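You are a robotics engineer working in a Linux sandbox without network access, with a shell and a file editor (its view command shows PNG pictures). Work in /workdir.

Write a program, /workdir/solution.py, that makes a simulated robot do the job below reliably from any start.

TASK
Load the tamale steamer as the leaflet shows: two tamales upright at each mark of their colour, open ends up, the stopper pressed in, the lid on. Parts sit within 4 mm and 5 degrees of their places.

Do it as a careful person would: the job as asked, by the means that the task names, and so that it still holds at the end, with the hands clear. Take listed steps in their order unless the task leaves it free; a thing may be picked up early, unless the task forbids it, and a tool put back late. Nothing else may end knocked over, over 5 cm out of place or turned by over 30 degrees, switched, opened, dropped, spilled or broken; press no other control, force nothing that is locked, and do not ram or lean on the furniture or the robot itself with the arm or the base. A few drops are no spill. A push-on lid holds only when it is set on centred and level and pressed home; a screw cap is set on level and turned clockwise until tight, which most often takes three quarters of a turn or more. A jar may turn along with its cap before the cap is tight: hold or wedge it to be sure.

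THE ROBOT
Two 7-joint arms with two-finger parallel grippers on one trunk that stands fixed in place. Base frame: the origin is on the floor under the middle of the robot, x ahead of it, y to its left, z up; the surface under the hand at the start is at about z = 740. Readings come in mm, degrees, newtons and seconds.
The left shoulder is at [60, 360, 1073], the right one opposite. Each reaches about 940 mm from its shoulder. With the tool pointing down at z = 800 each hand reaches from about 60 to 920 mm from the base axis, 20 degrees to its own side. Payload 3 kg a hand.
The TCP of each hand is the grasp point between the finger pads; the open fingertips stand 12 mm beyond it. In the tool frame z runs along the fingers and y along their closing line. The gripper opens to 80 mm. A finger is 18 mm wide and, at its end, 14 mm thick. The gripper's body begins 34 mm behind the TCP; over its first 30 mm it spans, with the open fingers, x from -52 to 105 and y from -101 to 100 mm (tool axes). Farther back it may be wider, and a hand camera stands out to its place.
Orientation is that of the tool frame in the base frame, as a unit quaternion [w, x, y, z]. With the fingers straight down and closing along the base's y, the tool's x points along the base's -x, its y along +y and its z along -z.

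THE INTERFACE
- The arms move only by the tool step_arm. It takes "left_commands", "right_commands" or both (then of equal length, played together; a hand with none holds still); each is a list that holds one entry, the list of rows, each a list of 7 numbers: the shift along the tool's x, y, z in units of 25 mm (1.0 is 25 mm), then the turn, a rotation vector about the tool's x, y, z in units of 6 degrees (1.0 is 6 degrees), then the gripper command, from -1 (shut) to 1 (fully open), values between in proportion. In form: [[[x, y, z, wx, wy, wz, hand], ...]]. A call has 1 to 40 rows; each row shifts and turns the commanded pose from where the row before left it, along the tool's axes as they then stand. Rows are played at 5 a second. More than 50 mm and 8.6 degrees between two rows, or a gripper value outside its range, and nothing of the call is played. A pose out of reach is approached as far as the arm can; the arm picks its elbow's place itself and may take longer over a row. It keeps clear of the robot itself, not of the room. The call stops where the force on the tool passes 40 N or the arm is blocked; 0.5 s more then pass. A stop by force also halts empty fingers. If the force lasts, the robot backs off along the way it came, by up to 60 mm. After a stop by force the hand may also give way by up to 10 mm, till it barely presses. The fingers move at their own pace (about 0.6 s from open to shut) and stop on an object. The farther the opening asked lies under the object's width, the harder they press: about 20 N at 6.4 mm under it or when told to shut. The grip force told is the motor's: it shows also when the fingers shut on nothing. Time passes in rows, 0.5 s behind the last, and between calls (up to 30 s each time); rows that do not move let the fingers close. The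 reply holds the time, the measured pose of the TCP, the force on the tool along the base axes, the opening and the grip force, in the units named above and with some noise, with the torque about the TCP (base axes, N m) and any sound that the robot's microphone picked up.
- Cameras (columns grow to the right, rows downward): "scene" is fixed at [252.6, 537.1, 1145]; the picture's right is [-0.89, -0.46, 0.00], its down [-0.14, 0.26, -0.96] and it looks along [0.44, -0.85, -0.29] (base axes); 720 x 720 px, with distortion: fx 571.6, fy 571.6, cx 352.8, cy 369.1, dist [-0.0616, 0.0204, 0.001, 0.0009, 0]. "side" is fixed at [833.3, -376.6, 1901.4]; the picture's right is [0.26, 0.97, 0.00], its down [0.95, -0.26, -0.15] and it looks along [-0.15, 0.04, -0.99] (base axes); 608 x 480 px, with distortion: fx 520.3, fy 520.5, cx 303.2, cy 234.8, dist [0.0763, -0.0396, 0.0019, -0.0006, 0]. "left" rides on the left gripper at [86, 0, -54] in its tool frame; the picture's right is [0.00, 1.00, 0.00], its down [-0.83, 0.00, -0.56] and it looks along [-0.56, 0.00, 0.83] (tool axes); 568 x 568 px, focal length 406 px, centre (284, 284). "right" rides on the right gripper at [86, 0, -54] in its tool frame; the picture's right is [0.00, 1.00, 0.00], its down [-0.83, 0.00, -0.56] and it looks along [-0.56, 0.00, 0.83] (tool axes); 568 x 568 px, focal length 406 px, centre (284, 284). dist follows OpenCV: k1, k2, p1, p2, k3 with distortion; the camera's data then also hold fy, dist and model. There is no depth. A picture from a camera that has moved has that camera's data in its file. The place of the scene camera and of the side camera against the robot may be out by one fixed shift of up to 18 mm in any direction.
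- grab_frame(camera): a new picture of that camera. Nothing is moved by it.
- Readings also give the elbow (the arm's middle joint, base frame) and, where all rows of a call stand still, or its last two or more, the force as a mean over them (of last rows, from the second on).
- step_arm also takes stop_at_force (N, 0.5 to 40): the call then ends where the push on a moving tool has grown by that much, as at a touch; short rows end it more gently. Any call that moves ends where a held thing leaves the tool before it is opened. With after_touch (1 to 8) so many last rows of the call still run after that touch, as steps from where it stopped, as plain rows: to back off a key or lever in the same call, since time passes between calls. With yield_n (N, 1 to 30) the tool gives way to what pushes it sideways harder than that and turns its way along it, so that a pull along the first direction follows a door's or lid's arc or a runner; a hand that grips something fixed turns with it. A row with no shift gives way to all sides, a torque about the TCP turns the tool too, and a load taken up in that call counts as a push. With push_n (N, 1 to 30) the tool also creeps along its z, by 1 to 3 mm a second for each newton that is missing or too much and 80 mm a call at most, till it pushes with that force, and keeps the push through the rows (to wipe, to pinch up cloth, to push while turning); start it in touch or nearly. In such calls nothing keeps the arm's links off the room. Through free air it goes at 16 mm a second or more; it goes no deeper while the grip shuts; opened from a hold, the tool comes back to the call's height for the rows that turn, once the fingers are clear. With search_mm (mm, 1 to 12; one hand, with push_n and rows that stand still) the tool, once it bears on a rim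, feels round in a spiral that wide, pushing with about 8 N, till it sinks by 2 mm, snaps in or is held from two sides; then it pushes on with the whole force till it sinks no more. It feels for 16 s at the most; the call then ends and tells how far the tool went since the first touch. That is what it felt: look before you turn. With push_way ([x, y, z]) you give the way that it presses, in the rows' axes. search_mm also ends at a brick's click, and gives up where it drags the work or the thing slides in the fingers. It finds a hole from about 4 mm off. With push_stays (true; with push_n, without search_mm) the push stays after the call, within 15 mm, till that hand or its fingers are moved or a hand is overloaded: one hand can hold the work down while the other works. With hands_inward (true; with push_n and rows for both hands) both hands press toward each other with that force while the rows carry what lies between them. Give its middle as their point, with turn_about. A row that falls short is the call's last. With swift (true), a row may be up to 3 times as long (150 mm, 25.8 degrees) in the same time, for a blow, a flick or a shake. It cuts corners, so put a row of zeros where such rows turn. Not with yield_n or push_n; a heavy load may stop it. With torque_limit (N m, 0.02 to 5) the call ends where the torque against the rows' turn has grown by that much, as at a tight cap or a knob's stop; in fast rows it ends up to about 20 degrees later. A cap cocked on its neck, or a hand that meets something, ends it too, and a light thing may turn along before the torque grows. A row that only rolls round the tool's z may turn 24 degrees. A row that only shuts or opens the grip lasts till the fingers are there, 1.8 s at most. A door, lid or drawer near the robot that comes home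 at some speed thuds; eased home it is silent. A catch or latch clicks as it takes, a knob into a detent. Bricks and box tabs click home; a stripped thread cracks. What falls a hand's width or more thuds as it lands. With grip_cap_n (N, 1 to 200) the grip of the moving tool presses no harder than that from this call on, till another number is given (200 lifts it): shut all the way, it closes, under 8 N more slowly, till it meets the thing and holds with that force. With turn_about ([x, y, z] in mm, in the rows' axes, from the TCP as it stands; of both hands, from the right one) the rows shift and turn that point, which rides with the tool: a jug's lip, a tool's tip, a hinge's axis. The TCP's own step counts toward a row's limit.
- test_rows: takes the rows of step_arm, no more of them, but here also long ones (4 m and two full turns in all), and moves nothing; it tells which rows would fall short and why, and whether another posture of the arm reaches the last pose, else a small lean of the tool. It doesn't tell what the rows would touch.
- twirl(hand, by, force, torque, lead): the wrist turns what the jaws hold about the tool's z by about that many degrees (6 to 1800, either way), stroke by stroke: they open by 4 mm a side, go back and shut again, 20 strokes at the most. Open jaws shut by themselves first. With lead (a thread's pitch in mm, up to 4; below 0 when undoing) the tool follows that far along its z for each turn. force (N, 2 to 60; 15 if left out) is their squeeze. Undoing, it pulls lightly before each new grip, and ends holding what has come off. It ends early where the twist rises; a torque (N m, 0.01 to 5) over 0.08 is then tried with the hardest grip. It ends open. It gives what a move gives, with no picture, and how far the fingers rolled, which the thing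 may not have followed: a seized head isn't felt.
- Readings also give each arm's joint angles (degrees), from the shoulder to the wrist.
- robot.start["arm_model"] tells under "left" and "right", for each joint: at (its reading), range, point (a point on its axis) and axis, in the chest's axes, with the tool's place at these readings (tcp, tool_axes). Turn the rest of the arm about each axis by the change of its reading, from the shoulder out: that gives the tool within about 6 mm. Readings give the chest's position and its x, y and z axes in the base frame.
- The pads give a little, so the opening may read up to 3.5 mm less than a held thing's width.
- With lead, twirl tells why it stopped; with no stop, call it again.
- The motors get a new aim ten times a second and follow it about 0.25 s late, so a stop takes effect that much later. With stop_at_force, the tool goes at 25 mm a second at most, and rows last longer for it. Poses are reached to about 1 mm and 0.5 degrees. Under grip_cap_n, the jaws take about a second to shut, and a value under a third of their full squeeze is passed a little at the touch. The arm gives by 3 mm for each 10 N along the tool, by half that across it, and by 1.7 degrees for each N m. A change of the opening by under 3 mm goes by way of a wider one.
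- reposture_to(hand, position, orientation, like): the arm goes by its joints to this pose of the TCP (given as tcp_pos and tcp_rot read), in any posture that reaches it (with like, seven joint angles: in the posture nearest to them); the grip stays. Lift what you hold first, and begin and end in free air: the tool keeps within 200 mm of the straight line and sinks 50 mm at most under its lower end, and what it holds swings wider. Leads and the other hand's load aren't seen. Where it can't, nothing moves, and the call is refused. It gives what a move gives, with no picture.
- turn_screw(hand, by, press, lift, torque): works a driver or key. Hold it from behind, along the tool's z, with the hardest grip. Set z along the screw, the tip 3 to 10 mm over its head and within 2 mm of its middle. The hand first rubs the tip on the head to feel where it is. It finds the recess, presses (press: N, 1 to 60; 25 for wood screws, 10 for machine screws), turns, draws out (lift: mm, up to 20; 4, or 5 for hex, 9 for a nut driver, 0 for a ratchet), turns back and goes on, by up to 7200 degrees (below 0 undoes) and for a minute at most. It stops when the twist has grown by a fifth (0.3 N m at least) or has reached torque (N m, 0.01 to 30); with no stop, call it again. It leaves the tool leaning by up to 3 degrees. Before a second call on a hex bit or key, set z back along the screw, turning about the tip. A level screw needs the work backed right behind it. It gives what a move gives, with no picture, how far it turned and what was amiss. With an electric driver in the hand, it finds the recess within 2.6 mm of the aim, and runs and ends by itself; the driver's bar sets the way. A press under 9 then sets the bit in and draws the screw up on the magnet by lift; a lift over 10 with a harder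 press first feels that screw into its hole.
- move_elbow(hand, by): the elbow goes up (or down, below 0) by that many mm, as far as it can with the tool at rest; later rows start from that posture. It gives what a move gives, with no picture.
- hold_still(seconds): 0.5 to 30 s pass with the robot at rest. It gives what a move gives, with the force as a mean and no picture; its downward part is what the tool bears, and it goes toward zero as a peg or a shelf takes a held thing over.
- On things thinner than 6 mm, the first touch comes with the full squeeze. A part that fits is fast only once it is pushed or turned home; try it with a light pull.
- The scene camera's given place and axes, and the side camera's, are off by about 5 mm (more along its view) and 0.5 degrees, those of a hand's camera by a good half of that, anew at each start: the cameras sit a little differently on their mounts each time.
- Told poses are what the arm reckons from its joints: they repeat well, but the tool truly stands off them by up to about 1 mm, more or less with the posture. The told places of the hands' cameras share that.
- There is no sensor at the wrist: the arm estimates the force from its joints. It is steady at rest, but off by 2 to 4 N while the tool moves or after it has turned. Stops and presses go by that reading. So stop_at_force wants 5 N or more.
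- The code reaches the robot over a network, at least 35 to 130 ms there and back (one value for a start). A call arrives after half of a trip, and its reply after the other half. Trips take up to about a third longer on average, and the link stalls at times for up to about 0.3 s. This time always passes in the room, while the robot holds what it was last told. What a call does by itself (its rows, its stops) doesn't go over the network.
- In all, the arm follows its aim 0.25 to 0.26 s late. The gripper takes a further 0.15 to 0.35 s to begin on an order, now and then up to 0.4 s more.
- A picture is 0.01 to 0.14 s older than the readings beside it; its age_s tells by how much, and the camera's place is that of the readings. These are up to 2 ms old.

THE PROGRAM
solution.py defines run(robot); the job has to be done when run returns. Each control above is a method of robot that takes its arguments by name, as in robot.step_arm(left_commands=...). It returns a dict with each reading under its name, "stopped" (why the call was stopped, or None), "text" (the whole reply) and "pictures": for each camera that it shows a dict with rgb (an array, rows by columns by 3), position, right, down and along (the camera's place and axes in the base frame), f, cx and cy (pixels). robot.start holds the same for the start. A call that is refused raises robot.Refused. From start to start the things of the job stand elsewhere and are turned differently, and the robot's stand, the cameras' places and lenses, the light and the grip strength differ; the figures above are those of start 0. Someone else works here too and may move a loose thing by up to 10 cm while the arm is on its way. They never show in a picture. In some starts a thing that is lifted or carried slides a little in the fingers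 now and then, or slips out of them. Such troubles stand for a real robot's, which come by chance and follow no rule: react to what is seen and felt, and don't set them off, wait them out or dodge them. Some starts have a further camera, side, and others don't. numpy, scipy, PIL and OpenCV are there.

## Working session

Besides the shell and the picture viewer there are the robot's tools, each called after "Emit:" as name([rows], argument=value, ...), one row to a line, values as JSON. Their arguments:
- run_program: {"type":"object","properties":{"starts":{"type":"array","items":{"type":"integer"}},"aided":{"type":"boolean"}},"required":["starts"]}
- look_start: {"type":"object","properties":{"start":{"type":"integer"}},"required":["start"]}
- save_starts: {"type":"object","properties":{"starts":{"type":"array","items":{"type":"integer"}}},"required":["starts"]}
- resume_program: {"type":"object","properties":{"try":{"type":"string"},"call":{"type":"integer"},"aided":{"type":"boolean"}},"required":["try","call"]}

Start 0 reads:
t: 0.0
left_tcp_pos: [475.4, -96.1, 1102.3]
left_tcp_rot: [0.0, 0.0, 1.0, 0.0]
left_ft_force: [0.0, 0.0, 0.0]
left_wrist_torque: [0.0, 0.0, 0.0]
left_finger_gap: 80.1
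left_finger_force: 0.0
left_joint angles: [47.7, 10.9, 0.0, 99.8, 0.0, 69.3, 47.7]
left_elbow: [154.9, 255.9, 1368.2]
right_tcp_pos: [340.6, -434.5, 1044.4]
right_tcp_rot: [0.0, 0.0, 1.0, 0.0]
right_ft_force: [0.0, 0.0, 0.0]
right_wrist_torque: [0.0, 0.0, 0.0]
right_finger_gap: 80.1
right_finger_force: 0.1
right_joint angles: [1.2, -49.4, -15.7, 163.6, -13.1, 65.3, -3.6]
right_elbow: [-127.9, -385.9, 1339.0]
chest position: [-0.1, -0.0, 1072.9]
chest axes: [[1.0, 0.0004, 0.0], [-0.0004, 1.0, 0.0], [0.0, 0.0, 1.0]]
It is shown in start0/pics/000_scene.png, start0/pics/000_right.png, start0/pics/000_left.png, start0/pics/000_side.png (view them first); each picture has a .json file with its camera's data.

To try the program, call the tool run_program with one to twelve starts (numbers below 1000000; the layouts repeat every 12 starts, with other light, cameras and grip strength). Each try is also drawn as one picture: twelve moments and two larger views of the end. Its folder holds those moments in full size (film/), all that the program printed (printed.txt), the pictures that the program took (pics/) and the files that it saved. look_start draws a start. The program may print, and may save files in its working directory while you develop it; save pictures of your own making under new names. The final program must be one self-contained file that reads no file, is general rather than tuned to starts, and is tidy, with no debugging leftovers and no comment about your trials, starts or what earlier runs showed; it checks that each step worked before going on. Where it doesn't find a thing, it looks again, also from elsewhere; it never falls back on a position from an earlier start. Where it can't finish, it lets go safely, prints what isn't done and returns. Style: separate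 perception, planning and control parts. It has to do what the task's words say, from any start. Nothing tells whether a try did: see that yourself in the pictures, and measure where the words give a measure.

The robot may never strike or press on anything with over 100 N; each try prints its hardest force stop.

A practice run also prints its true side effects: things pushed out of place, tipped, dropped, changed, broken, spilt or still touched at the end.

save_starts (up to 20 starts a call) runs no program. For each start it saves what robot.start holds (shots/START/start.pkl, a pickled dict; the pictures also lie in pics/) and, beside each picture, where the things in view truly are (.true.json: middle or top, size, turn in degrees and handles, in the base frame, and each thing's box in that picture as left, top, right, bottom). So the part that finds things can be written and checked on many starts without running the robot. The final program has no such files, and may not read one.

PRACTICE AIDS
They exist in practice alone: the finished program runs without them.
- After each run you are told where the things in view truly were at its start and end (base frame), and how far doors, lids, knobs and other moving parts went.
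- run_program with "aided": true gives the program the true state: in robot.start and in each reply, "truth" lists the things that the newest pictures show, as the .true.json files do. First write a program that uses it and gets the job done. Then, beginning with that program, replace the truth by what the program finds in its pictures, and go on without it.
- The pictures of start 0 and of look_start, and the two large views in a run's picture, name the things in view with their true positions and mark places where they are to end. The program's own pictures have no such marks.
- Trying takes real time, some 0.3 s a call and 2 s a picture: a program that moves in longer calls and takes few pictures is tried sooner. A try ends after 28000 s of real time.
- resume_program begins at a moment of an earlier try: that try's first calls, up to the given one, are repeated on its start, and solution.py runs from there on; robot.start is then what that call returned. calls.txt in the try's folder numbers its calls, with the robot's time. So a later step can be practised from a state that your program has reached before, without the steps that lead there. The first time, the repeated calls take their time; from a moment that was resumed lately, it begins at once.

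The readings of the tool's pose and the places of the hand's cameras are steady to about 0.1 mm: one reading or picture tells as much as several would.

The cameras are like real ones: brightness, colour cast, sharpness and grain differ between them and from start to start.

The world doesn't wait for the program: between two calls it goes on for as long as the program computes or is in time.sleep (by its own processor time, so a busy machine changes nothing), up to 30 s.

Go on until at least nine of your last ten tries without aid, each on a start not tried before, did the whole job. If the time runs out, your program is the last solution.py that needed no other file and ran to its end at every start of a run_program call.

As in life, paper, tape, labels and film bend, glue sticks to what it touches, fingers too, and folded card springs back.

```bash
cd /workdir; ls -laR . | head -50; for f in start0/pics/*.json; do echo $f; cat $f; echo; done; nproc; free -g; python3 -c "import cv2, numpy, scipy; print(cv2.__version__, numpy.__version__, scipy.__version__)"
```

```text
.:
total 16
drwxr-xr-x  4 agent agent 4096 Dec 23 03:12 .
drwxr-xr-x 22 root  root  4096 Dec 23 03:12 ..
drwxr-xr-x  2 agent agent 4096 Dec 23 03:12 pics
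drwxr-xr-x  3 agent agent 4096 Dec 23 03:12 start0

./pics:
total 8
drwxr-xr-x 2 agent agent 4096 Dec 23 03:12 .
drwxr-xr-x 4 agent agent 4096 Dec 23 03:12 ..

./start0:
total 12
drwxr-xr-x 3 agent agent 4096 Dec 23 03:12 .
drwxr-xr-x 4 agent agent 4096 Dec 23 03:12 ..
drwxr-xr-x 2 agent agent 4096 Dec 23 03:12 pics

./start0/pics:
total 2056
drwxr-xr-x 2 agent agent   4096 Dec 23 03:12 .
drwxr-xr-x 3 agent agent   4096 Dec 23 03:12 ..
-rw-r--r-- 1 agent agent    193 Jan  1  1970 000_left.json
-rw-r--r-- 1 agent agent 437568 Jan  1  1970 000_left.png
-rw-r--r-- 1 agent agent    194 Jan  1  1970 000_right.json
-rw-r--r-- 1 agent agent 408439 Jan  1  1970 000_right.png
-rw-r--r-- 1 agent agent    274 Jan  1  1970 000_scene.json
-rw-r--r-- 1 agent agent 732186 Jan  1  1970 000_scene.png
-rw-r--r-- 1 agent agent    274 Jan  1  1970 000_side.json
-rw-r--r-- 1 agent agent 496185 Jan  1  1970 000_side.png
start0/pics/000_left.json
{"position": [389.7, -95.1, 1156.6], "right": [-0.0003, 1.0, 0.0002], "down": [0.8262, 0.0001, 0.5634], "along": [0.5634, 0.0003, -0.8262], "f": 406.1, "cx": 284.0, "cy": 284.0, "age_s": 0.038}
start0/pics/000_right.json
{"position": [254.7, -434.0, 1097.5], "right": [-0.0005, 1.0, 0.0004], "down": [0.8259, 0.0003, 0.5638], "along": [0.5638, 0.0006, -0.8259], "f": 406.1, "cx": 284.0, "cy": 284.0, "age_s": 0.026}
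start0/pics/000_scene.json
{"position": [252.6, 537.1, 1145.0], "right": [-0.8863, -0.4631, 0.0], "down": [-0.1365, 0.2612, -0.9556], "along": [0.4426, -0.8469, -0.2947], "f": 571.6, "cx": 352.8, "cy": 369.1, "fy": 571.6, "dist": [-0.0616, 0.0204, 0.001, 0.0009, 0], "model": "radial", "age_s": 0.028}
start0/pics/000_side.json
{"position": [833.3, -376.6, 1901.4], "right": [0.2604, 0.9655, 0.0], "down": [0.9539, -0.2572, -0.1546], "along": [-0.1493, 0.0403, -0.988], "f": 520.3, "cx": 303.2, "cy": 234.8, "fy": 520.5, "dist": [0.0763, -0.0396, 0.0019, -0.0006, 0], "model": "radial", "age_s": 0.037}
2
               total        used        free      shared  buff/cache   available
Mem:               3           0           3           0           0           3
Swap:              0           0           0
4.12.0 2.3.5 1.16.1
```

View /workdir/start0/pics/000_scene.png

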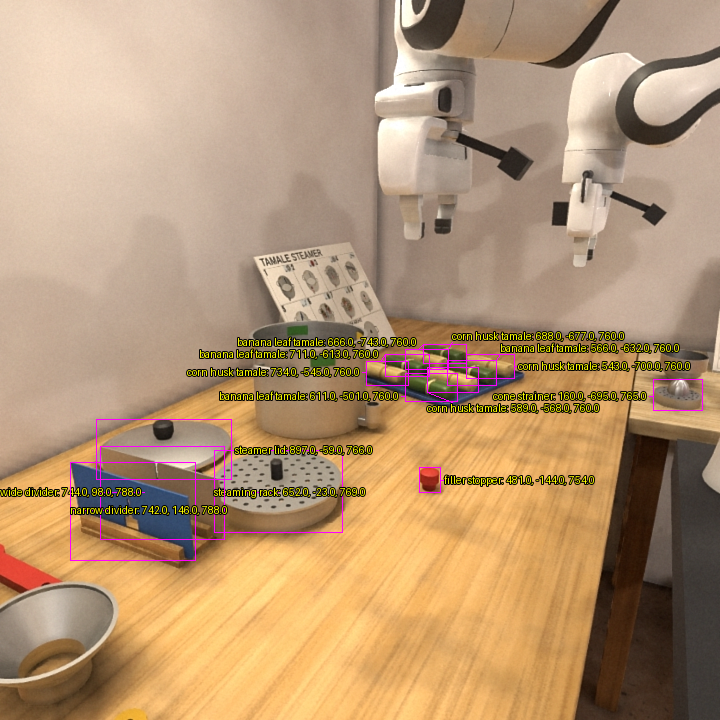

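View /workdir/start0/pics/000_side.png

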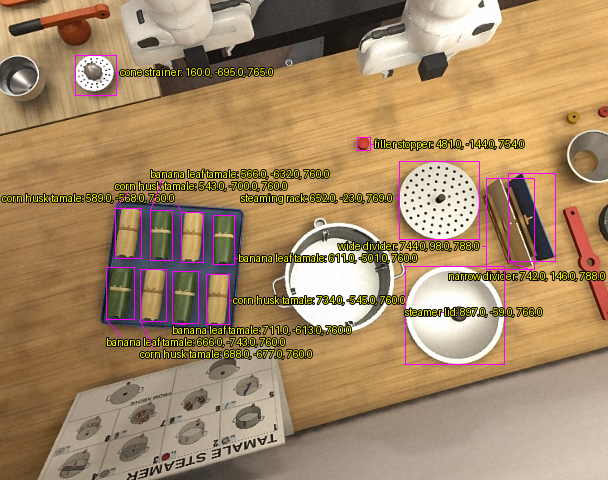

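View /workdir/start0/pics/000_left.png

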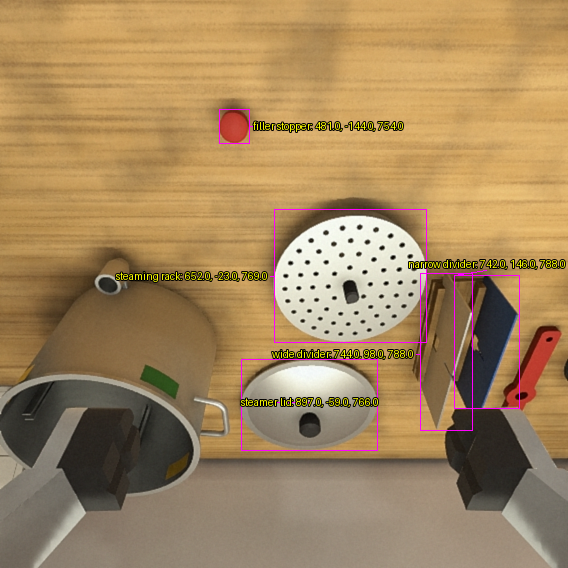

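View /workdir/start0/pics/000_right.png

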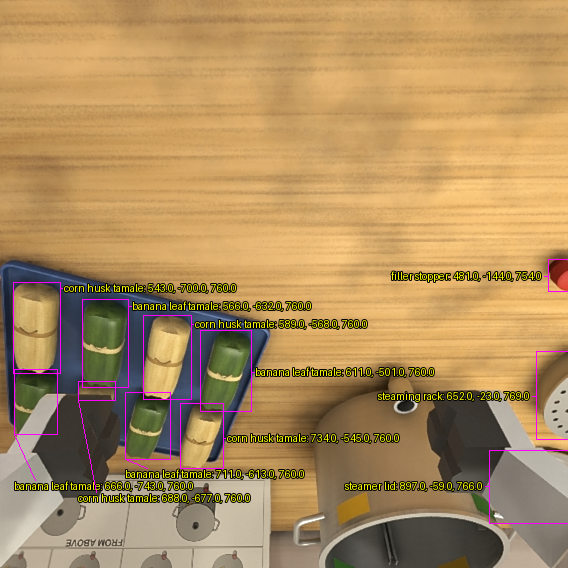

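Emit:
save_starts(starts=[0,1,2,3,4,5,6,7,8,9,10,11])

```text
shots/0: start.pkl, pics/000_scene.true.json, pics/000_right.true.json, pics/000_left.true.json, pics/000_side.true.json
shots/1: start.pkl, pics/000_scene.true.json, pics/000_right.true.json, pics/000_left.true.json, pics/000_side.true.json
shots/2: start.pkl, pics/000_scene.true.json, pics/000_right.true.json, pics/000_left.true.json, pics/000_side.true.json
shots/3: start.pkl, pics/000_scene.true.json, pics/000_right.true.json, pics/000_left.true.json, pics/000_side.true.json
shots/4: start.pkl, pics/000_scene.true.json, pics/000_right.true.json, pics/000_left.true.json, pics/000_side.true.json
shots/5: start.pkl, pics/000_scene.true.json, pics/000_right.true.json, pics/000_left.true.json, pics/000_side.true.json
shots/6: start.pkl, pics/000_scene.true.json, pics/000_right.true.json, pics/000_left.true.json, pics/000_side.true.json
shots/7: start.pkl, pics/000_scene.true.json, pics/000_right.true.json, pics/000_left.true.json, pics/000_side.true.json
shots/8: start.pkl, pics/000_scene.true.json, pics/000_right.true.json, pics/000_left.true.json, pics/000_side.true.json
shots/9: start.pkl, pics/000_scene.true.json, pics/000_right.true.json, pics/000_left.true.json, pics/000_side.true.json
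shots/10: start.pkl, pics/000_scene.true.json, pics/000_right.true.json, pics/000_left.true.json, pics/000_side.true.json
shots/11: start.pkl, pics/000_scene.true.json, pics/000_right.true.json, pics/000_left.true.json, pics/000_side.true.json
```

```bash
cd /workdir; ls shots/0 shots/0/pics; cat shots/0/pics/000_side.true.json; echo; cat shots/0/pics/000_scene.true.json; python3 -c "
import pickle
s=pickle.load(open('shots/0/start.pkl','rb'))
for k,v in s.items():
    if k=='pictures':
        for c,p in v.items(): print(c,{a:(b if a!='rgb' else b.shape) for a,b in p.items()})
    else: print(k,':',v)
"
```

```text
shots/0:
pics
start.pkl

shots/0/pics:
000_left.json
000_left.png
000_left.true.json
000_right.json
000_right.png
000_right.true.json
000_scene.json
000_scene.png
000_scene.true.json
000_side.json
000_side.png
000_side.true.json
{"time_s": 0.0, "things": [{"name": "steaming rack", "centre": [652.0, -23.0, 769.0], "size": [171.0, 171.0, 58.0], "yaw": -86.0, "tilt": 0, "foot_top_z": [740.0, 798.0], "box": [399, 161, 479, 239]}, {"name": "wide divider", "centre": [744.0, 98.0, 788.0], "size": [192.0, 2.0, 80.0], "yaw": 2.0, "tilt": 0, "foot_top_z": [748.0, 828.0], "box": [486, 178, 534, 269]}, {"name": "narrow divider", "centre": [742.0, 146.0, 788.0], "size": [185.0, 2.0, 80.0], "yaw": 2.0, "tilt": 0, "foot_top_z": [748.0, 828.0], "box": [508, 173, 555, 261]}, {"name": "banana leaf tamale", "centre": [611.0, -501.0, 760.0], "size": [41.0, 32.0, 104.0], "yaw": -107.0, "tilt": 90, "foot_top_z": [744.0, 776.0], "box": [213, 215, 234, 264]}, {"name": "banana leaf tamale", "centre": [711.0, -613.0, 760.0], "size": [41.0, 32.0, 104.0], "yaw": -111.0, "tilt": 90, "foot_top_z": [744.0, 776.0], "box": [172, 271, 198, 323]}, {"name": "corn husk tamale", "centre": [589.0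, -568.0, 760.0], "size": [41.0, 31.0, 104.0], "yaw": -108.0, "tilt": 90, "foot_top_z": [744.0, 775.0], "box": [181, 212, 203, 262]}, {"name": "corn husk tamale", "centre": [543.0, -700.0, 760.0], "size": [41.0, 31.0, 104.0], "yaw": -110.0, "tilt": 90, "foot_top_z": [744.0, 775.0], "box": [115, 208, 141, 258]}, {"name": "banana leaf tamale", "centre": [566.0, -632.0, 760.0], "size": [41.0, 32.0, 104.0], "yaw": -107.0, "tilt": 90, "foot_top_z": [744.0, 776.0], "box": [150, 210, 172, 260]}, {"name": "banana leaf tamale", "centre": [666.0, -743.0, 760.0], "size": [41.0, 32.0, 104.0], "yaw": -111.0, "tilt": 90, "foot_top_z": [744.0, 776.0], "box": [106, 267, 134, 319]}, {"name": "corn husk tamale", "centre": [734.0, -545.0, 760.0], "size": [41.0, 31.0, 104.0], "yaw": -108.0, "tilt": 90, "foot_top_z": [744.0, 775.0], "box": [206, 274, 229, 324]}, {"name": "corn husk tamale", "centre": [688.0, -677.0, 760.0], "size": [41.0, 31.0, 104.0], "yaw": -110.0, "tilt": 90, "foot_top_z": [744.0, 775.0], "box": [140, 269, 166, 321]}, {"name": "steamer lid", "centre": [897.0, -59.0, 766.0], "size": [205.0, 205.0, 52.0], "yaw": -92.0, "tilt": 0, "foot_top_z": [740.0, 792.0], "box": [405, 266, 504, 364]}, {"name": "filler stopper", "centre": [481.0, -144.0, 754.0], "size": [27.0, 27.0, 28.0], "yaw": 4.0, "tilt": 0, "foot_top_z": [740.0, 768.0], "box": [357, 137, 370, 150]}, {"name": "cone strainer", "centre": [160.0, -695.0, 765.0], "size": [85.0, 86.0, 50.0], "yaw": -180.0, "tilt": 0, "foot_top_z": [740.0, 790.0], "box": [75, 55, 116, 95]}]}
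{"time_s": 0.0, "things": [{"name": "steaming rack", "centre": [652.0, -23.0, 769.0], "size": [171.0, 171.0, 58.0], "yaw": -86.0, "tilt": 0, "foot_top_z": [740.0, 798.0], "box": [214, 450, 342, 532]}, {"name": "wide divider", "centre": [744.0, 98.0, 788.0], "size": [192.0, 2.0, 80.0], "yaw": 2.0, "tilt": 0, "foot_top_z": [748.0, 828.0], "box": [100, 446, 224, 539]}, {"name": "narrow divider", "centre": [742.0, 146.0, 788.0], "size": [185.0, 2.0, 80.0], "yaw": 2.0, "tilt": 0, "foot_top_z": [748.0, 828.0], "box": [70, 462, 195, 560]}, {"name": "banana leaf tamale", "centre": [611.0, -501.0, 760.0], "size": [41.0, 32.0, 104.0], "yaw": -107.0, "tilt": 90, "foot_top_z": [744.0, 776.0], "box": [405, 373, 457, 401]}, {"name": "banana leaf tamale", "centre": [711.0, -613.0, 760.0], "size": [41.0, 32.0, 104.0], "yaw": -111.0, "tilt": 90, "foot_top_z": [744.0, 776.0], "box": [385, 354, 429, 376]}, {"name": "corn husk tamale", "centre": [589.0, -568.0, 760.0], "size": [41.0, 31.0, 104.0], "yaw": -108.0, "tilt": 90, "foot_top_z": [744.0, 775.0], "box": [427, 367, 478, 392]}, {"name": "corn husk tamale", "centre": [543.0, -700.0, 760.0], "size": [41.0, 31.0, 104.0], "yaw": -110.0, "tilt": 90, "foot_top_z": [744.0, 775.0], "box": [466, 354, 514, 378]}, {"name": "banana leaf tamale", "centre": [566.0, -632.0, 760.0], "size": [41.0, 32.0, 104.0], "yaw": -107.0, "tilt": 90, "foot_top_z": [744.0, 776.0], "box": [447, 360, 496, 385]}, {"name": "banana leaf tamale", "centre": [666.0, -743.0, 760.0], "size": [41.0, 32.0, 104.0], "yaw": -111.0, "tilt": 90, "foot_top_z": [744.0, 776.0], "box": [423, 344, 466, 363]}, {"name": "corn husk tamale", "centre": [734.0, -545.0, 760.0], "size": [41.0, 31.0, 104.0], "yaw": -108.0, "tilt": 90, "foot_top_z": [744.0, 775.0], "box": [366, 361, 408, 385]}, {"name":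 "corn husk tamale", "centre": [688.0, -677.0, 760.0], "size": [41.0, 31.0, 104.0], "yaw": -110.0, "tilt": 90, "foot_top_z": [744.0, 775.0], "box": [405, 349, 448, 369]}, {"name": "steamer lid", "centre": [897.0, -59.0, 766.0], "size": [205.0, 205.0, 52.0], "yaw": -92.0, "tilt": 0, "foot_top_z": [740.0, 792.0], "box": [96, 419, 231, 479]}, {"name": "filler stopper", "centre": [481.0, -144.0, 754.0], "size": [27.0, 27.0, 28.0], "yaw": 4.0, "tilt": 0, "foot_top_z": [740.0, 768.0], "box": [419, 467, 440, 492]}, {"name": "cone strainer", "centre": [160.0, -695.0, 765.0], "size": [85.0, 86.0, 50.0], "yaw": -180.0, "tilt": 0, "foot_top_z": [740.0, 790.0], "box": [653, 379, 702, 410]}]}stopped : None
text : t: 0.0
left_tcp_pos: [475.4, -96.1, 1102.3]
left_tcp_rot: [0.0, 0.0, 1.0, 0.0]
left_ft_force: [0.0, 0.0, 0.0]
left_wrist_torque: [0.0, 0.0, 0.0]
left_finger_gap: 80.1
left_finger_force: 0.0
left_joint angles: [47.7, 10.9, 0.0, 99.8, 0.0, 69.3, 47.7]
left_elbow: [154.9, 255.9, 1368.2]
right_tcp_pos: [340.6, -434.5, 1044.4]
right_tcp_rot: [0.0, 0.0, 1.0, 0.0]
right_ft_force: [0.0, 0.0, 0.0]
right_wrist_torque: [0.0, 0.0, 0.0]
right_finger_gap: 80.1
right_finger_force: 0.1
right_joint angles: [1.2, -49.4, -15.7, 163.6, -13.1, 65.3, -3.6]
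right_elbow: [-127.9, -385.9, 1339.0]
chest position: [-0.1, -0.0, 1072.9]
chest axes: [[1.0, 0.0004, 0.0], [-0.0004, 1.0, 0.0], [0.0, 0.0, 1.0]]
t : 0.0
left_tcp_pos : [475.4, -96.1, 1102.3]
left_tcp_rot : [0.0, 0.0, 1.0, 0.0]
left_ft_force : [0.0, 0.0, 0.0]
left_wrist_torque : [0.0, 0.0, 0.0]
left_finger_gap : 80.1
left_finger_force : 0.0
left_joint angles : [47.7, 10.9, 0.0, 99.8, 0.0, 69.3, 47.7]
left_elbow : [154.9, 255.9, 1368.2]
right_tcp_pos : [340.6, -434.5, 1044.4]
right_tcp_rot : [0.0, 0.0, 1.0, 0.0]
right_ft_force : [0.0, 0.0, 0.0]
right_wrist_torque : [0.0, 0.0, 0.0]
right_finger_gap : 80.1
right_finger_force : 0.1
right_joint angles : [1.2, -49.4, -15.7, 163.6, -13.1, 65.3, -3.6]
right_elbow : [-127.9, -385.9, 1339.0]
chest position : [-0.1, -0.0, 1072.9]
chest axes : [[1.0, 0.0004, 0.0], [-0.0004, 1.0, 0.0], [0.0, 0.0, 1.0]]
scene {'position': array([ 252.6,  537.1, 1145. ]), 'right': array([-0.8863, -0.4631,  0.    ]), 'down': array([-0.1365,  0.2612, -0.9556]), 'along': array([ 0.4426, -0.8469, -0.2947]), 'f': 571.6, 'cx': 352.8, 'cy': 369.1, 'fy': 571.6, 'dist': array([-0.0616,  0.0204,  0.001 ,  0.0009,  0.    ]), 'model': 'radial', 'age_s': 0.028, 'rgb': (720, 720, 3)}
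right {'position': array([ 254.7, -434. , 1097.5]), 'right': array([-5.e-04,  1.e+00,  4.e-04]), 'down': array([8.259e-01, 3.000e-04, 5.638e-01]), 'along': array([ 5.638e-01,  6.000e-04, -8.259e-01]), 'f': 406.1, 'cx': 284.0, 'cy': 284.0, 'age_s': 0.026, 'rgb': (568, 568, 3)}
left {'position': array([ 389.7,  -95.1, 1156.6]), 'right': array([-3.e-04,  1.e+00,  2.e-04]), 'down': array([8.262e-01, 1.000e-04, 5.634e-01]), 'along': array([ 5.634e-01,  3.000e-04, -8.262e-01]), 'f': 406.1, 'cx': 284.0, 'cy': 284.0, 'age_s': 0.038, 'rgb': (568, 568, 3)}
side {'position': array([ 833.3, -376.6, 1901.4]), 'right': array([0.2604, 0.9655, 0.    ]), 'down': array([ 0.9539, -0.2572, -0.1546]), 'along': array([-0.1493,  0.0403, -0.988 ]), 'f': 520.3, 'cx': 303.2, 'cy': 234.8, 'fy': 520.5, 'dist': array([ 0.0763, -0.0396,  0.0019, -0.0006,  0.    ]), 'model': 'radial', 'age_s': 0.037, 'rgb': (480, 608, 3)}
arm_model : {'left': {'at': [47.65, 10.88, 0.03, 99.8, 0.01, 69.31, 47.69], 'range': [[-164.0, 164.0], [-99.0, 99.0], [-164.0, 164.0], [6.0, 174.0], [-164.0, 164.0], [-33.0, 179.0], [-209.0, 119.0]], 'point': [[60.0, 360.0, 0.0], [60.0, 360.0, 0.0], [100.2, 315.9, 310.3], [154.7, 256.0, 294.8], [416.2, -31.2, 236.3], [416.2, -31.2, 236.3], [475.4, -96.2, 129.3]], 'axis': [[0.0, 0.0, -1.0], [0.7391, 0.6736, 0.0], [-0.1271, 0.1395, -0.982], [0.7394, 0.6733, -0.0001], [-0.6299, 0.6918, 0.3532], [0.7394, 0.6733, -0.0003], [0.0001, 0.0003, 1.0]], 'slides': [False, False, False, False, False, False, False], 'tcp': [475.4, -96.3, 29.3], 'tool_axes': [[-1.0, -0.0002, 0.0001], [-0.0002, 1.0, -0.0003], [-0.0001, -0.0003, -1.0]]}, 'right': {'at': [1.21, -49.44, -15.73, 163.64, -13.1, 65.28, -3.63], 'range': [[-164.0, 164.0], [-99.0, 99.0], [-164.0, 164.0], [6.0, 174.0], [-164.0, 164.0], [-33.0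, 179.0], [-209.0, 119.0]], 'point': [[60.0, -360.0, 0.0], [60.0, -360.0, 0.0], [-180.0, -365.1, 205.5], [-127.9, -386.3, 265.8], [252.6, -429.1, 178.3], [252.6, -429.1, 178.3], [340.4, -434.6, 71.3]], 'axis': [[0.0, 0.0, 1.0], [-0.0211, 0.9998, 0.0], [-0.7596, -0.016, 0.6503], [0.156, 0.9661, 0.206], [0.9067, -0.0573, -0.418], [0.0631, 0.998, 0.0001], [0.0002, 0.0001, -1.0]], 'slides': [False, False, False, False, False, False, False], 'tcp': [340.4, -434.6, -28.7], 'tool_axes': [[-1.0, -0.0003, -0.0002], [-0.0003, 1.0, 0.0001], [0.0002, 0.0001, -1.0]]}}
```

```bash
cd /workdir; mkdir -p tmp; cat > tmp/ov.py <<'E'
import pickle,json,glob,numpy as np,cv2
for cam in ['side','scene','left','right']:
    ims=[]
    for i in range(12):
        s=pickle.load(open(f'shots/{i}/start.pkl','rb'))
        im=s['pictures'][cam]['rgb'][:,:,::-1].copy()
        im=cv2.resize(im,(608,480) if cam=='side' else (600,600))
        cv2.putText(im,str(i),(10,30),0,1,(0,0,255),2)
        ims.append(im)
    for h in range(2):
        cv2.imwrite(f'tmp/ov_{cam}{h}.png',np.vstack([np.hstack(ims[h*6+r*3:h*6+r*3+3]) for r in range(2)]))
for i in range(12):
    s=pickle.load(open(f'shots/{i}/start.pkl','rb'))
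    print('==',i,s['left_tcp_pos'],s['right_tcp_pos'],s['chest position'],s['chest axes'][0],{c:(p['position'].tolist(),p['rgb'].shape[:2],p['f']) for c,p in s['pictures'].items()})
    T={}
    for f in glob.glob(f'shots/{i}/pics/*.true.json'):
        for t in json.load(open(f))['things']:
            T[(t['name'],tuple(t['centre']))]=t
    for k in sorted(T): t=T[k]; print('  ',t['name'],t['centre'],t['size'],t['yaw'],t['tilt'],t['foot_top_z'],[ (a,b) for a,b in t.items() if a not in ('name','centre','size','yaw','tilt','foot_top_z','box')])
E
python3 tmp/ov.py
```

```text
== 0 [475.4, -96.1, 1102.3] [340.6, -434.5, 1044.4] [-0.1, -0.0, 1072.9] [1.0, 0.0004, 0.0] {'scene': ([252.6, 537.1, 1145.0], (720, 720), 571.6), 'right': ([254.7, -434.0, 1097.5], (568, 568), 406.1), 'left': ([389.7, -95.1, 1156.6], (568, 568), 406.1), 'side': ([833.3, -376.6, 1901.4], (480, 608), 520.3)}
   banana leaf tamale [566.0, -632.0, 760.0] [41.0, 32.0, 104.0] -107.0 90 [744.0, 776.0] []
   banana leaf tamale [611.0, -501.0, 760.0] [41.0, 32.0, 104.0] -107.0 90 [744.0, 776.0] []
   banana leaf tamale [666.0, -743.0, 760.0] [41.0, 32.0, 104.0] -111.0 90 [744.0, 776.0] []
   banana leaf tamale [711.0, -613.0, 760.0] [41.0, 32.0, 104.0] -111.0 90 [744.0, 776.0] []
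   cone strainer [160.0, -695.0, 765.0] [85.0, 86.0, 50.0] -180.0 0 [740.0, 790.0] []
   corn husk tamale [543.0, -700.0, 760.0] [41.0, 31.0, 104.0] -110.0 90 [744.0, 775.0] []
   corn husk tamale [589.0, -568.0, 760.0] [41.0, 31.0, 104.0] -108.0 90 [744.0, 775.0] []
   corn husk tamale [688.0, -677.0, 760.0] [41.0, 31.0, 104.0] -110.0 90 [744.0, 775.0] []
   corn husk tamale [734.0, -545.0, 760.0] [41.0, 31.0, 104.0] -108.0 90 [744.0, 775.0] []
   filler stopper [481.0, -144.0, 754.0] [27.0, 27.0, 28.0] 4.0 0 [740.0, 768.0] []
   narrow divider [742.0, 146.0, 788.0] [185.0, 2.0, 80.0] 2.0 0 [748.0, 828.0] []
   steamer lid [897.0, -59.0, 766.0] [205.0, 205.0, 52.0] -92.0 0 [740.0, 792.0] []
   steaming rack [652.0, -23.0, 769.0] [171.0, 171.0, 58.0] -86.0 0 [740.0, 798.0] []
   wide divider [744.0, 98.0, 788.0] [192.0, 2.0, 80.0] 2.0 0 [748.0, 828.0] []
== 1 [477.2, -86.8, 1118.5] [332.0, -424.5, 1069.8] [0.1, -0.1, 1073.0] [1.0, 0.0004, 0.0] {'scene': ([132.8, 869.3, 1467.3], (720, 720), 810.3), 'right': ([245.6, -424.0, 1123.1], (568, 568), 406.1), 'left': ([390.8, -85.5, 1172.8], (568, 568), 406.1), 'side': ([389.5, -499.4, 1863.8], (480, 608), 429.1)}
   banana leaf tamale [578.0, -579.0, 760.0] [41.0, 32.0, 104.0] -104.0 90 [744.0, 776.0] []
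   banana leaf tamale [616.0, -446.0, 760.0] [41.0, 32.0, 104.0] -104.0 90 [744.0, 776.0] []
   banana leaf tamale [684.0, -684.0, 760.0] [41.0, 32.0, 104.0] -108.0 90 [744.0, 776.0] []
   banana leaf tamale [721.0, -552.0, 760.0] [41.0, 32.0, 104.0] -108.0 90 [744.0, 776.0] []
   cone strainer [160.0, -645.0, 765.0] [85.0, 86.0, 50.0] -180.0 0 [740.0, 790.0] []
   corn husk tamale [559.0, -648.0, 760.0] [41.0, 31.0, 104.0] -107.0 90 [744.0, 775.0] []
   corn husk tamale [597.0, -513.0, 760.0] [41.0, 31.0, 104.0] -105.0 90 [744.0, 775.0] []
   corn husk tamale [703.0, -617.0, 760.0] [41.0, 31.0, 104.0] -107.0 90 [744.0, 775.0] []
   corn husk tamale [741.0, -483.0, 760.0] [41.0, 31.0, 104.0] -105.0 90 [744.0, 775.0] []
   filler stopper [476.0, -312.0, 754.0] [27.0, 27.0, 28.0] 87.0 0 [740.0, 768.0] []
   narrow divider [794.0, 201.0, 788.0] [185.0, 2.0, 80.0] 12.0 0 [748.0, 828.0] []
   steamer lid [872.0, -7.0, 766.0] [205.0, 205.0, 52.0] -93.0 0 [740.0, 792.0] []
   steaming rack [504.0, -83.0, 769.0] [171.0, 171.0, 58.0] 167.0 0 [740.0, 798.0] []
   wide divider [804.0, 154.0, 788.0] [192.0, 2.0, 80.0] 12.0 0 [748.0, 828.0] []
== 2 [653.6, -14.2, 1053.4] [370.3, -560.4, 1045.8] [-0.1, 0.0, 1073.2] [1.0, 0.0004, 0.0] {'scene': ([89.1, 542.1, 1161.1], (720, 720), 669.7), 'right': ([284.6, -560.0, 1098.9], (568, 568), 406.1), 'left': ([568.3, -13.6, 1107.9], (568, 568), 406.1), 'side': ([697.7, -62.0, 2269.4], (480, 608), 625.7)}
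   banana leaf tamale [529.0, -574.0, 760.0] [41.0, 32.0, 104.0] -92.0 90 [744.0, 776.0] []
   banana leaf tamale [539.0, -436.0, 760.0] [41.0, 32.0, 104.0] -92.0 90 [744.0, 776.0] []
   banana leaf tamale [653.0, -656.0, 760.0] [41.0, 32.0, 104.0] -96.0 90 [744.0, 776.0] []
   banana leaf tamale [663.0, -518.0, 760.0] [41.0, 32.0, 104.0] -96.0 90 [744.0, 776.0] []
   corn husk tamale [524.0, -645.0, 760.0] [41.0, 31.0, 104.0] -95.0 90 [744.0, 775.0] []
   corn husk tamale [534.0, -506.0, 760.0] [41.0, 31.0, 104.0] -93.0 90 [744.0, 775.0] []
   corn husk tamale [659.0, -586.0, 760.0] [41.0, 31.0, 104.0] -95.0 90 [744.0, 775.0] []
   corn husk tamale [669.0, -446.0, 760.0] [41.0, 31.0, 104.0] -93.0 90 [744.0, 775.0] []
   divider holder [631.0, 136.0, 751.0] [160.0, 72.0, 22.0] -36.0 0 [740.0, 762.0] []
   filler stopper [551.0, -51.0, 754.0] [27.0, 27.0, 28.0] 46.0 0 [740.0, 768.0] []
   narrow divider [645.0, 155.0, 788.0] [185.0, 2.0, 80.0] -36.0 0 [748.0, 828.0] []
   steamer lid [852.0, -1.0, 766.0] [205.0, 205.0, 52.0] -89.0 0 [740.0, 792.0] []
   steamer pot [747.0, -240.0, 820.0] [263.0, 242.0, 160.0] -90.0 0 [740.0, 900.0] []
   steaming rack [459.0, -214.0, 769.0] [171.0, 171.0, 58.0] 179.0 0 [740.0, 798.0] []
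   tamale tray [595.0, -546.0, 746.0] [285.0, 272.0, 12.0] -94.0 0 [740.0, 752.0] []
   wide divider [617.0, 116.0, 788.0] [192.0, 2.0, 80.0] -36.0 0 [748.0, 828.0] []
== 3 [407.1, -53.1, 1089.7] [336.4, -465.4, 1128.8] [0.0, 0.1, 1073.1] [1.0, 0.0004, 0.0] {'scene': ([127.8, 910.9, 1221.1], (720, 720), 866.3), 'right': ([250.6, -465.4, 1182.0], (568, 568), 406.1), 'left': ([322.0, -52.7, 1144.2], (568, 568), 406.1), 'side': ([762.7, -369.7, 1893.5], (480, 608), 476.1)}
   banana leaf tamale [581.0, -587.0, 760.0] [41.0, 32.0, 104.0] -100.0 90 [744.0, 776.0] []
   banana leaf tamale [609.0, -452.0, 760.0] [41.0, 32.0, 104.0] -100.0 90 [744.0, 776.0] []
   banana leaf tamale [693.0, -686.0, 760.0] [41.0, 32.0, 104.0] -104.0 90 [744.0, 776.0] []
   banana leaf tamale [721.0, -551.0, 760.0] [41.0, 32.0, 104.0] -104.0 90 [744.0, 776.0] []
   cone strainer [160.0, -645.0, 765.0] [85.0, 86.0, 50.0] -180.0 0 [740.0, 790.0] []
   corn husk tamale [566.0, -657.0, 760.0] [41.0, 31.0, 104.0] -103.0 90 [744.0, 775.0] []
   corn husk tamale [595.0, -521.0, 760.0] [41.0, 31.0, 104.0] -101.0 90 [744.0, 775.0] []
   corn husk tamale [707.0, -617.0, 760.0] [41.0, 31.0, 104.0] -103.0 90 [744.0, 775.0] []
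   corn husk tamale [736.0, -480.0, 760.0] [41.0, 31.0, 104.0] -101.0 90 [744.0, 775.0] []
   filler stopper [515.0, -203.0, 754.0] [27.0, 27.0, 28.0] -104.0 0 [740.0, 768.0] []
   narrow divider [699.0, 201.0, 788.0] [185.0, 2.0, 80.0] -3.0 0 [748.0, 828.0] []
   steamer lid [872.0, -5.0, 766.0] [205.0, 205.0, 52.0] -95.0 0 [740.0, 792.0] []
   steaming rack [656.0, 22.0, 769.0] [171.0, 171.0, 58.0] -88.0 0 [740.0, 798.0] []
   wide divider [696.0, 153.0, 788.0] [192.0, 2.0, 80.0] -3.0 0 [748.0, 828.0] []
== 4 [514.8, 4.2, 1099.6] [440.8, -472.4, 1107.5] [-0.0, -0.0, 1073.1] [1.0, 0.0004, 0.0] {'scene': ([124.8, -980.3, 1310.9], (720, 720), 581.6), 'right': ([354.6, -473.4, 1160.6], (568, 568), 406.1), 'left': ([428.6, 3.1, 1153.8], (568, 568), 406.1), 'side': ([393.1, -304.2, 1872.2], (480, 608), 525.0)}
   banana leaf tamale [560.0, -582.0, 760.0] [41.0, 32.0, 104.0] -103.0 90 [744.0, 776.0] []
   banana leaf tamale [595.0, -448.0, 760.0] [41.0, 32.0, 104.0] -103.0 90 [744.0, 776.0] []
   banana leaf tamale [667.0, -685.0, 760.0] [41.0, 32.0, 104.0] -107.0 90 [744.0, 776.0] []
   banana leaf tamale [702.0, -552.0, 760.0] [41.0, 32.0, 104.0] -107.0 90 [744.0, 776.0] []
   corn husk tamale [542.0, -651.0, 760.0] [41.0, 31.0, 104.0] -106.0 90 [744.0, 775.0] []
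   corn husk tamale [577.0, -516.0, 760.0] [41.0, 31.0, 104.0] -104.0 90 [744.0, 775.0] []
   corn husk tamale [685.0, -618.0, 760.0] [41.0, 31.0, 104.0] -106.0 90 [744.0, 775.0] []
   corn husk tamale [721.0, -482.0, 760.0] [41.0, 31.0, 104.0] -104.0 90 [744.0, 775.0] []
   divider holder [701.0, 161.0, 751.0] [160.0, 72.0, 22.0] 16.0 0 [740.0, 762.0] []
   filler stopper [584.0, -160.0, 754.0] [27.0, 27.0, 28.0] 157.0 0 [740.0, 768.0] []
   narrow divider [695.0, 185.0, 788.0] [185.0, 2.0, 80.0] 16.0 0 [748.0, 828.0] []
   steamer lid [891.0, -18.0, 766.0] [205.0, 205.0, 52.0] -89.0 0 [740.0, 792.0] []
   steaming rack [655.0, -5.0, 769.0] [171.0, 171.0, 58.0] -90.0 0 [740.0, 798.0] []
   tamale tray [630.0, -566.0, 746.0] [285.0, 272.0, 12.0] -105.0 0 [740.0, 752.0] []
   wide divider [708.0, 138.0, 788.0] [192.0, 2.0, 80.0] 16.0 0 [748.0, 828.0] []
== 5 [407.8, -47.5, 1059.2] [434.8, -541.5, 1086.7] [0.1, 0.0, 1072.8] [1.0, 0.0004, 0.0] {'scene': ([153.7, 502.3, 1255.2], (720, 720), 557.5), 'right': ([349.3, -542.2, 1139.7], (568, 568), 406.1), 'left': ([322.4, -48.6, 1113.3], (568, 568), 406.1), 'side': ([363.9, -767.9, 1716.3], (480, 608), 459.9)}
   banana leaf tamale [611.0, -485.0, 760.0] [41.0, 32.0, 104.0] -85.0 90 [744.0, 776.0] []
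   banana leaf tamale [618.0, -623.0, 760.0] [41.0, 32.0, 104.0] -85.0 90 [744.0, 776.0] []
   banana leaf tamale [745.0, -552.0, 760.0] [41.0, 32.0, 104.0] -89.0 90 [744.0, 776.0] []
   banana leaf tamale [751.0, -689.0, 760.0] [41.0, 32.0, 104.0] -89.0 90 [744.0, 776.0] []
   cone strainer [160.0, -645.0, 765.0] [85.0, 86.0, 50.0] -180.0 0 [740.0, 790.0] []
   corn husk tamale [615.0, -555.0, 760.0] [41.0, 31.0, 104.0] -86.0 90 [744.0, 775.0] []
   corn husk tamale [621.0, -694.0, 760.0] [41.0, 31.0, 104.0] -88.0 90 [744.0, 775.0] []
   corn husk tamale [741.0, -480.0, 760.0] [41.0, 31.0, 104.0] -86.0 90 [744.0, 775.0] []
   corn husk tamale [748.0, -620.0, 760.0] [41.0, 31.0, 104.0] -88.0 90 [744.0, 775.0] []
   filler stopper [545.0, -223.0, 754.0] [27.0, 27.0, 28.0] 56.0 0 [740.0, 768.0] []
   narrow divider [786.0, 193.0, 788.0] [185.0, 2.0, 80.0] -1.0 0 [748.0, 828.0] []
   steamer lid [881.0, -14.0, 766.0] [205.0, 205.0, 52.0] -92.0 0 [740.0, 792.0] []
   steaming rack [538.0, 71.0, 769.0] [171.0, 171.0, 58.0] 43.0 0 [740.0, 798.0] []
   tamale tray [680.0, -587.0, 746.0] [285.0, 272.0, 12.0] -87.0 0 [740.0, 752.0] []
   wide divider [785.0, 145.0, 788.0] [192.0, 2.0, 80.0] -1.0 0 [748.0, 828.0] []
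== 6 [532.8, -28.5, 1112.0] [383.6, -566.6, 1075.4] [0.1, 0.0, 1073.0] [1.0, 0.0004, 0.0] {'scene': ([103.6, 532.0, 1292.4], (720, 720), 693.2), 'right': ([298.0, -567.2, 1128.7], (568, 568), 406.1), 'left': ([447.3, -29.1, 1166.4], (568, 568), 406.1), 'side': ([366.6, -440.5, 1902.8], (480, 608), 478.4)}
   banana leaf tamale [559.0, -578.0, 760.0] [41.0, 32.0, 104.0] -115.0 90 [744.0, 776.0] []
   banana leaf tamale [621.0, -455.0, 760.0] [41.0, 32.0, 104.0] -115.0 90 [744.0, 776.0] []
   banana leaf tamale [642.0, -701.0, 760.0] [41.0, 32.0, 104.0] -119.0 90 [744.0, 776.0] []
   banana leaf tamale [704.0, -578.0, 760.0] [41.0, 32.0, 104.0] -119.0 90 [744.0, 776.0] []
   corn husk tamale [526.0, -642.0, 760.0] [41.0, 31.0, 104.0] -118.0 90 [744.0, 775.0] []
   corn husk tamale [590.0, -517.0, 760.0] [41.0, 31.0, 104.0] -116.0 90 [744.0, 775.0] []
   corn husk tamale [674.0, -639.0, 760.0] [41.0, 31.0, 104.0] -118.0 90 [744.0, 775.0] []
   corn husk tamale [737.0, -514.0, 760.0] [41.0, 31.0, 104.0] -116.0 90 [744.0, 775.0] []
   filler stopper [549.0, -209.0, 754.0] [27.0, 27.0, 28.0] 165.0 0 [740.0, 768.0] []
   narrow divider [781.0, 189.0, 788.0] [185.0, 2.0, 80.0] -5.0 0 [748.0, 828.0] []
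   steamer lid [833.0, 1.0, 766.0] [205.0, 205.0, 52.0] -88.0 0 [740.0, 792.0] []
   steamer pot [747.0, -240.0, 820.0] [263.0, 242.0, 160.0] -90.0 0 [740.0, 900.0] []
   steaming rack [441.0, -23.0, 769.0] [171.0, 171.0, 58.0] 9.0 0 [740.0, 798.0] []
   tamale tray [631.0, -578.0, 746.0] [285.0, 272.0, 12.0] -117.0 0 [740.0, 752.0] []
   wide divider [777.0, 141.0, 788.0] [192.0, 2.0, 80.0] -5.0 0 [748.0, 828.0] []
== 7 [484.8, 16.8, 1080.7] [461.7, -515.6, 1103.7] [-0.0, 0.0, 1073.1] [1.0, 0.0004, 0.0] {'scene': ([238.5, 578.9, 1100.3], (720, 720), 686.7), 'right': ([375.1, -515.9, 1156.9], (568, 568), 406.1), 'left': ([397.8, 16.3, 1134.6], (568, 568), 406.1), 'side': ([673.0, 92.6, 1838.1], (480, 608), 412.1)}
   banana leaf tamale [574.0, -448.0, 760.0] [41.0, 32.0, 104.0] -82.0 90 [744.0, 776.0] []
   banana leaf tamale [587.0, -585.0, 760.0] [41.0, 32.0, 104.0] -82.0 90 [744.0, 776.0] []
   banana leaf tamale [710.0, -507.0, 760.0] [41.0, 32.0, 104.0] -86.0 90 [744.0, 776.0] []
   banana leaf tamale [724.0, -645.0, 760.0] [41.0, 32.0, 104.0] -86.0 90 [744.0, 776.0] []
   corn husk tamale [581.0, -517.0, 760.0] [41.0, 31.0, 104.0] -83.0 90 [744.0, 775.0] []
   corn husk tamale [594.0, -657.0, 760.0] [41.0, 31.0, 104.0] -85.0 90 [744.0, 775.0] []
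   corn husk tamale [703.0, -436.0, 760.0] [41.0, 31.0, 104.0] -83.0 90 [744.0, 775.0] []
   corn husk tamale [717.0, -575.0, 760.0] [41.0, 31.0, 104.0] -85.0 90 [744.0, 775.0] []
   divider holder [655.0, 154.0, 751.0] [160.0, 72.0, 22.0] 12.0 0 [740.0, 762.0] []
   filler stopper [525.0, -73.0, 754.0] [27.0, 27.0, 28.0] -61.0 0 [740.0, 768.0] []
   narrow divider [650.0, 178.0, 788.0] [185.0, 2.0, 80.0] 12.0 0 [748.0, 828.0] []
   steamer lid [878.0, 7.0, 766.0] [205.0, 205.0, 52.0] -88.0 0 [740.0, 792.0] []
   steaming rack [655.0, -5.0, 769.0] [171.0, 171.0, 58.0] -90.0 0 [740.0, 798.0] []
   tamale tray [648.0, -546.0, 746.0] [285.0, 272.0, 12.0] -84.0 0 [740.0, 752.0] []
   wide divider [660.0, 131.0, 788.0] [192.0, 2.0, 80.0] 12.0 0 [748.0, 828.0] []
== 8 [407.9, -46.5, 1082.4] [363.7, -406.6, 1081.3] [-0.1, -0.1, 1073.0] [1.0, 0.0004, 0.0] {'scene': ([458.0, 657.1, 1178.9], (720, 720), 772.6), 'right': ([277.9, -407.0, 1134.8], (568, 568), 406.1), 'left': ([322.5, -47.2, 1136.8], (568, 568), 406.1), 'side': ([370.2, -535.5, 1824.5], (480, 608), 461.0)}
   banana leaf tamale [568.0, -472.0, 760.0] [41.0, 32.0, 104.0] -76.0 90 [744.0, 776.0] []
   banana leaf tamale [596.0, -607.0, 760.0] [41.0, 32.0, 104.0] -76.0 90 [744.0, 776.0] []
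   banana leaf tamale [710.0, -517.0, 760.0] [41.0, 32.0, 104.0] -80.0 90 [744.0, 776.0] []
   banana leaf tamale [738.0, -652.0, 760.0] [41.0, 32.0, 104.0] -80.0 90 [744.0, 776.0] []
   cone strainer [160.0, -645.0, 765.0] [85.0, 86.0, 50.0] -180.0 0 [740.0, 790.0] []
   corn husk tamale [582.0, -541.0, 760.0] [41.0, 31.0, 104.0] -77.0 90 [744.0, 775.0] []
   corn husk tamale [610.0, -678.0, 760.0] [41.0, 31.0, 104.0] -79.0 90 [744.0, 775.0] []
   corn husk tamale [696.0, -447.0, 760.0] [41.0, 31.0, 104.0] -77.0 90 [744.0, 775.0] []
   corn husk tamale [724.0, -584.0, 760.0] [41.0, 31.0, 104.0] -79.0 90 [744.0, 775.0] []
   filler stopper [516.0, -189.0, 754.0] [27.0, 27.0, 28.0] 64.0 0 [740.0, 768.0] []
   narrow divider [666.0, 186.0, 788.0] [185.0, 2.0, 80.0] 14.0 0 [748.0, 828.0] []
   steamer lid [870.0, -16.0, 766.0] [205.0, 205.0, 52.0] -89.0 0 [740.0, 792.0] []
   steaming rack [655.0, -5.0, 769.0] [171.0, 171.0, 58.0] -90.0 0 [740.0, 798.0] []
   wide divider [678.0, 140.0, 788.0] [192.0, 2.0, 80.0] 14.0 0 [748.0, 828.0] []
== 9 [406.5, -55.6, 1087.5] [414.7, -541.9, 1033.7] [0.1, -0.0, 1073.0] [1.0, 0.0004, 0.0] {'scene': ([407.7, 635.4, 1327.0], (720, 720), 519.8), 'right': ([328.4, -542.6, 1086.7], (568, 568), 406.1), 'left': ([320.9, -57.0, 1141.7], (568, 568), 406.1), 'side': ([376.6, -512.8, 1893.4], (480, 608), 428.7)}
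   banana leaf tamale [580.0, -584.0, 760.0] [41.0, 32.0, 104.0] -102.0 90 [744.0, 776.0] []
   banana leaf tamale [613.0, -451.0, 760.0] [41.0, 32.0, 104.0] -102.0 90 [744.0, 776.0] []
   banana leaf tamale [688.0, -686.0, 760.0] [41.0, 32.0, 104.0] -106.0 90 [744.0, 776.0] []
   banana leaf tamale [721.0, -552.0, 760.0] [41.0, 32.0, 104.0] -106.0 90 [744.0, 776.0] []
   cone strainer [160.0, -645.0, 765.0] [85.0, 86.0, 50.0] -180.0 0 [740.0, 790.0] []
   corn husk tamale [562.0, -654.0, 760.0] [41.0, 31.0, 104.0] -105.0 90 [744.0, 775.0] []
   corn husk tamale [596.0, -518.0, 760.0] [41.0, 31.0, 104.0] -103.0 90 [744.0, 775.0] []
   corn husk tamale [705.0, -618.0, 760.0] [41.0, 31.0, 104.0] -105.0 90 [744.0, 775.0] []
   corn husk tamale [739.0, -483.0, 760.0] [41.0, 31.0, 104.0] -103.0 90 [744.0, 775.0] []
   filler stopper [589.0, -360.0, 754.0] [27.0, 27.0, 28.0] 59.0 0 [740.0, 768.0] []
   narrow divider [811.0, 181.0, 788.0] [185.0, 2.0, 80.0] 9.0 0 [748.0, 828.0] []
   steamer lid [875.0, -20.0, 766.0] [205.0, 205.0, 52.0] -90.0 0 [740.0, 792.0] []
   steaming rack [396.0, -89.0, 769.0] [171.0, 171.0, 58.0] -1.0 0 [740.0, 798.0] []
   tamale tray [650.0, -568.0, 746.0] [285.0, 272.0, 12.0] -104.0 0 [740.0, 752.0] []
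   wide divider [818.0, 134.0, 788.0] [192.0, 2.0, 80.0] 9.0 0 [748.0, 828.0] []
== 10 [617.1, -1.1, 1097.9] [398.7, -574.6, 1065.2] [-0.1, -0.0, 1072.9] [1.0, 0.0004, 0.0] {'scene': ([178.9, 606.4, 1314.0], (720, 720), 601.8), 'right': ([313.1, -574.0, 1118.8], (568, 568), 406.1), 'left': ([530.6, -0.5, 1152.0], (568, 568), 406.1), 'side': ([267.8, -506.1, 1867.6], (480, 608), 517.8)}
   banana leaf tamale [610.0, -431.0, 760.0] [41.0, 32.0, 104.0] -87.0 90 [744.0, 776.0] []
   banana leaf tamale [612.0, -569.0, 760.0] [41.0, 32.0, 104.0] -87.0 90 [744.0, 776.0] []
   banana leaf tamale [741.0, -502.0, 760.0] [41.0, 32.0, 104.0] -91.0 90 [744.0, 776.0] []
   banana leaf tamale [743.0, -640.0, 760.0] [41.0, 32.0, 104.0] -91.0 90 [744.0, 776.0] []
   cone strainer [160.0, -645.0, 765.0] [85.0, 86.0, 50.0] -180.0 0 [740.0, 790.0] []
   corn husk tamale [611.0, -501.0, 760.0] [41.0, 31.0, 104.0] -88.0 90 [744.0, 775.0] []
   corn husk tamale [613.0, -641.0, 760.0] [41.0, 31.0, 104.0] -90.0 90 [744.0, 775.0] []
   corn husk tamale [740.0, -430.0, 760.0] [41.0, 31.0, 104.0] -88.0 90 [744.0, 775.0] []
   corn husk tamale [742.0, -570.0, 760.0] [41.0, 31.0, 104.0] -90.0 90 [744.0, 775.0] []
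   divider holder [779.0, 183.0, 751.0] [160.0, 72.0, 22.0] 25.0 0 [740.0, 762.0] []
   filler stopper [586.0, -175.0, 754.0] [27.0, 27.0, 28.0] 82.0 0 [740.0, 768.0] []
   narrow divider [769.0, 205.0, 788.0] [185.0, 2.0, 80.0] 25.0 0 [748.0, 828.0] []
   steamer lid [861.0, -11.0, 766.0] [205.0, 205.0, 52.0] -86.0 0 [740.0, 792.0] []
   steamer pot [747.0, -240.0, 820.0] [263.0, 242.0, 160.0] -90.0 0 [740.0, 900.0] []
   steaming rack [434.0, -112.0, 769.0] [171.0, 171.0, 58.0] -22.0 0 [740.0, 798.0] []
   wide divider [789.0, 161.0, 788.0] [192.0, 2.0, 80.0] 25.0 0 [748.0, 828.0] []
== 11 [520.6, -8.3, 1058.1] [410.2, -531.7, 1051.1] [0.1, -0.0, 1072.9] [1.0, 0.0004, 0.0] {'scene': ([409.9, 631.2, 1139.7], (720, 720), 709.7), 'right': ([324.9, -532.3, 1104.2], (568, 568), 406.1), 'left': ([435.5, -9.1, 1112.2], (568, 568), 406.1), 'side': ([233.0, -380.9, 2176.9], (480, 608), 641.3)}
   banana leaf tamale [609.0, -593.0, 760.0] [41.0, 32.0, 104.0] -94.0 90 [744.0, 776.0] []
   banana leaf tamale [622.0, -456.0, 760.0] [41.0, 32.0, 104.0] -94.0 90 [744.0, 776.0] []
   banana leaf tamale [731.0, -678.0, 760.0] [41.0, 32.0, 104.0] -98.0 90 [744.0, 776.0] []
   banana leaf tamale [744.0, -541.0, 760.0] [41.0, 32.0, 104.0] -98.0 90 [744.0, 776.0] []
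   cone strainer [160.0, -645.0, 765.0] [85.0, 86.0, 50.0] -180.0 0 [740.0, 790.0] []
   corn husk tamale [601.0, -664.0, 760.0] [41.0, 31.0, 104.0] -97.0 90 [744.0, 775.0] []
   corn husk tamale [615.0, -525.0, 760.0] [41.0, 31.0, 104.0] -95.0 90 [744.0, 775.0] []
   corn husk tamale [738.0, -609.0, 760.0] [41.0, 31.0, 104.0] -97.0 90 [744.0, 775.0] []
   corn husk tamale [752.0, -469.0, 760.0] [41.0, 31.0, 104.0] -95.0 90 [744.0, 775.0] []
   divider holder [738.0, 157.0, 751.0] [160.0, 72.0, 22.0] 8.0 0 [740.0, 762.0] []
   filler stopper [457.0, -172.0, 754.0] [27.0, 27.0, 28.0] 35.0 0 [740.0, 768.0] []
   narrow divider [735.0, 180.0, 788.0] [185.0, 2.0, 80.0] 8.0 0 [748.0, 828.0] []
   steamer lid [875.0, -20.0, 766.0] [205.0, 205.0, 52.0] -90.0 0 [740.0, 792.0] []
   steaming rack [655.0, -5.0, 769.0] [171.0, 171.0, 58.0] -90.0 0 [740.0, 798.0] []
   tamale tray [675.0, -567.0, 746.0] [285.0, 272.0, 12.0] -96.0 0 [740.0, 752.0] []
   wide divider [742.0, 133.0, 788.0] [192.0, 2.0, 80.0] 8.0 0 [748.0, 828.0] []
```

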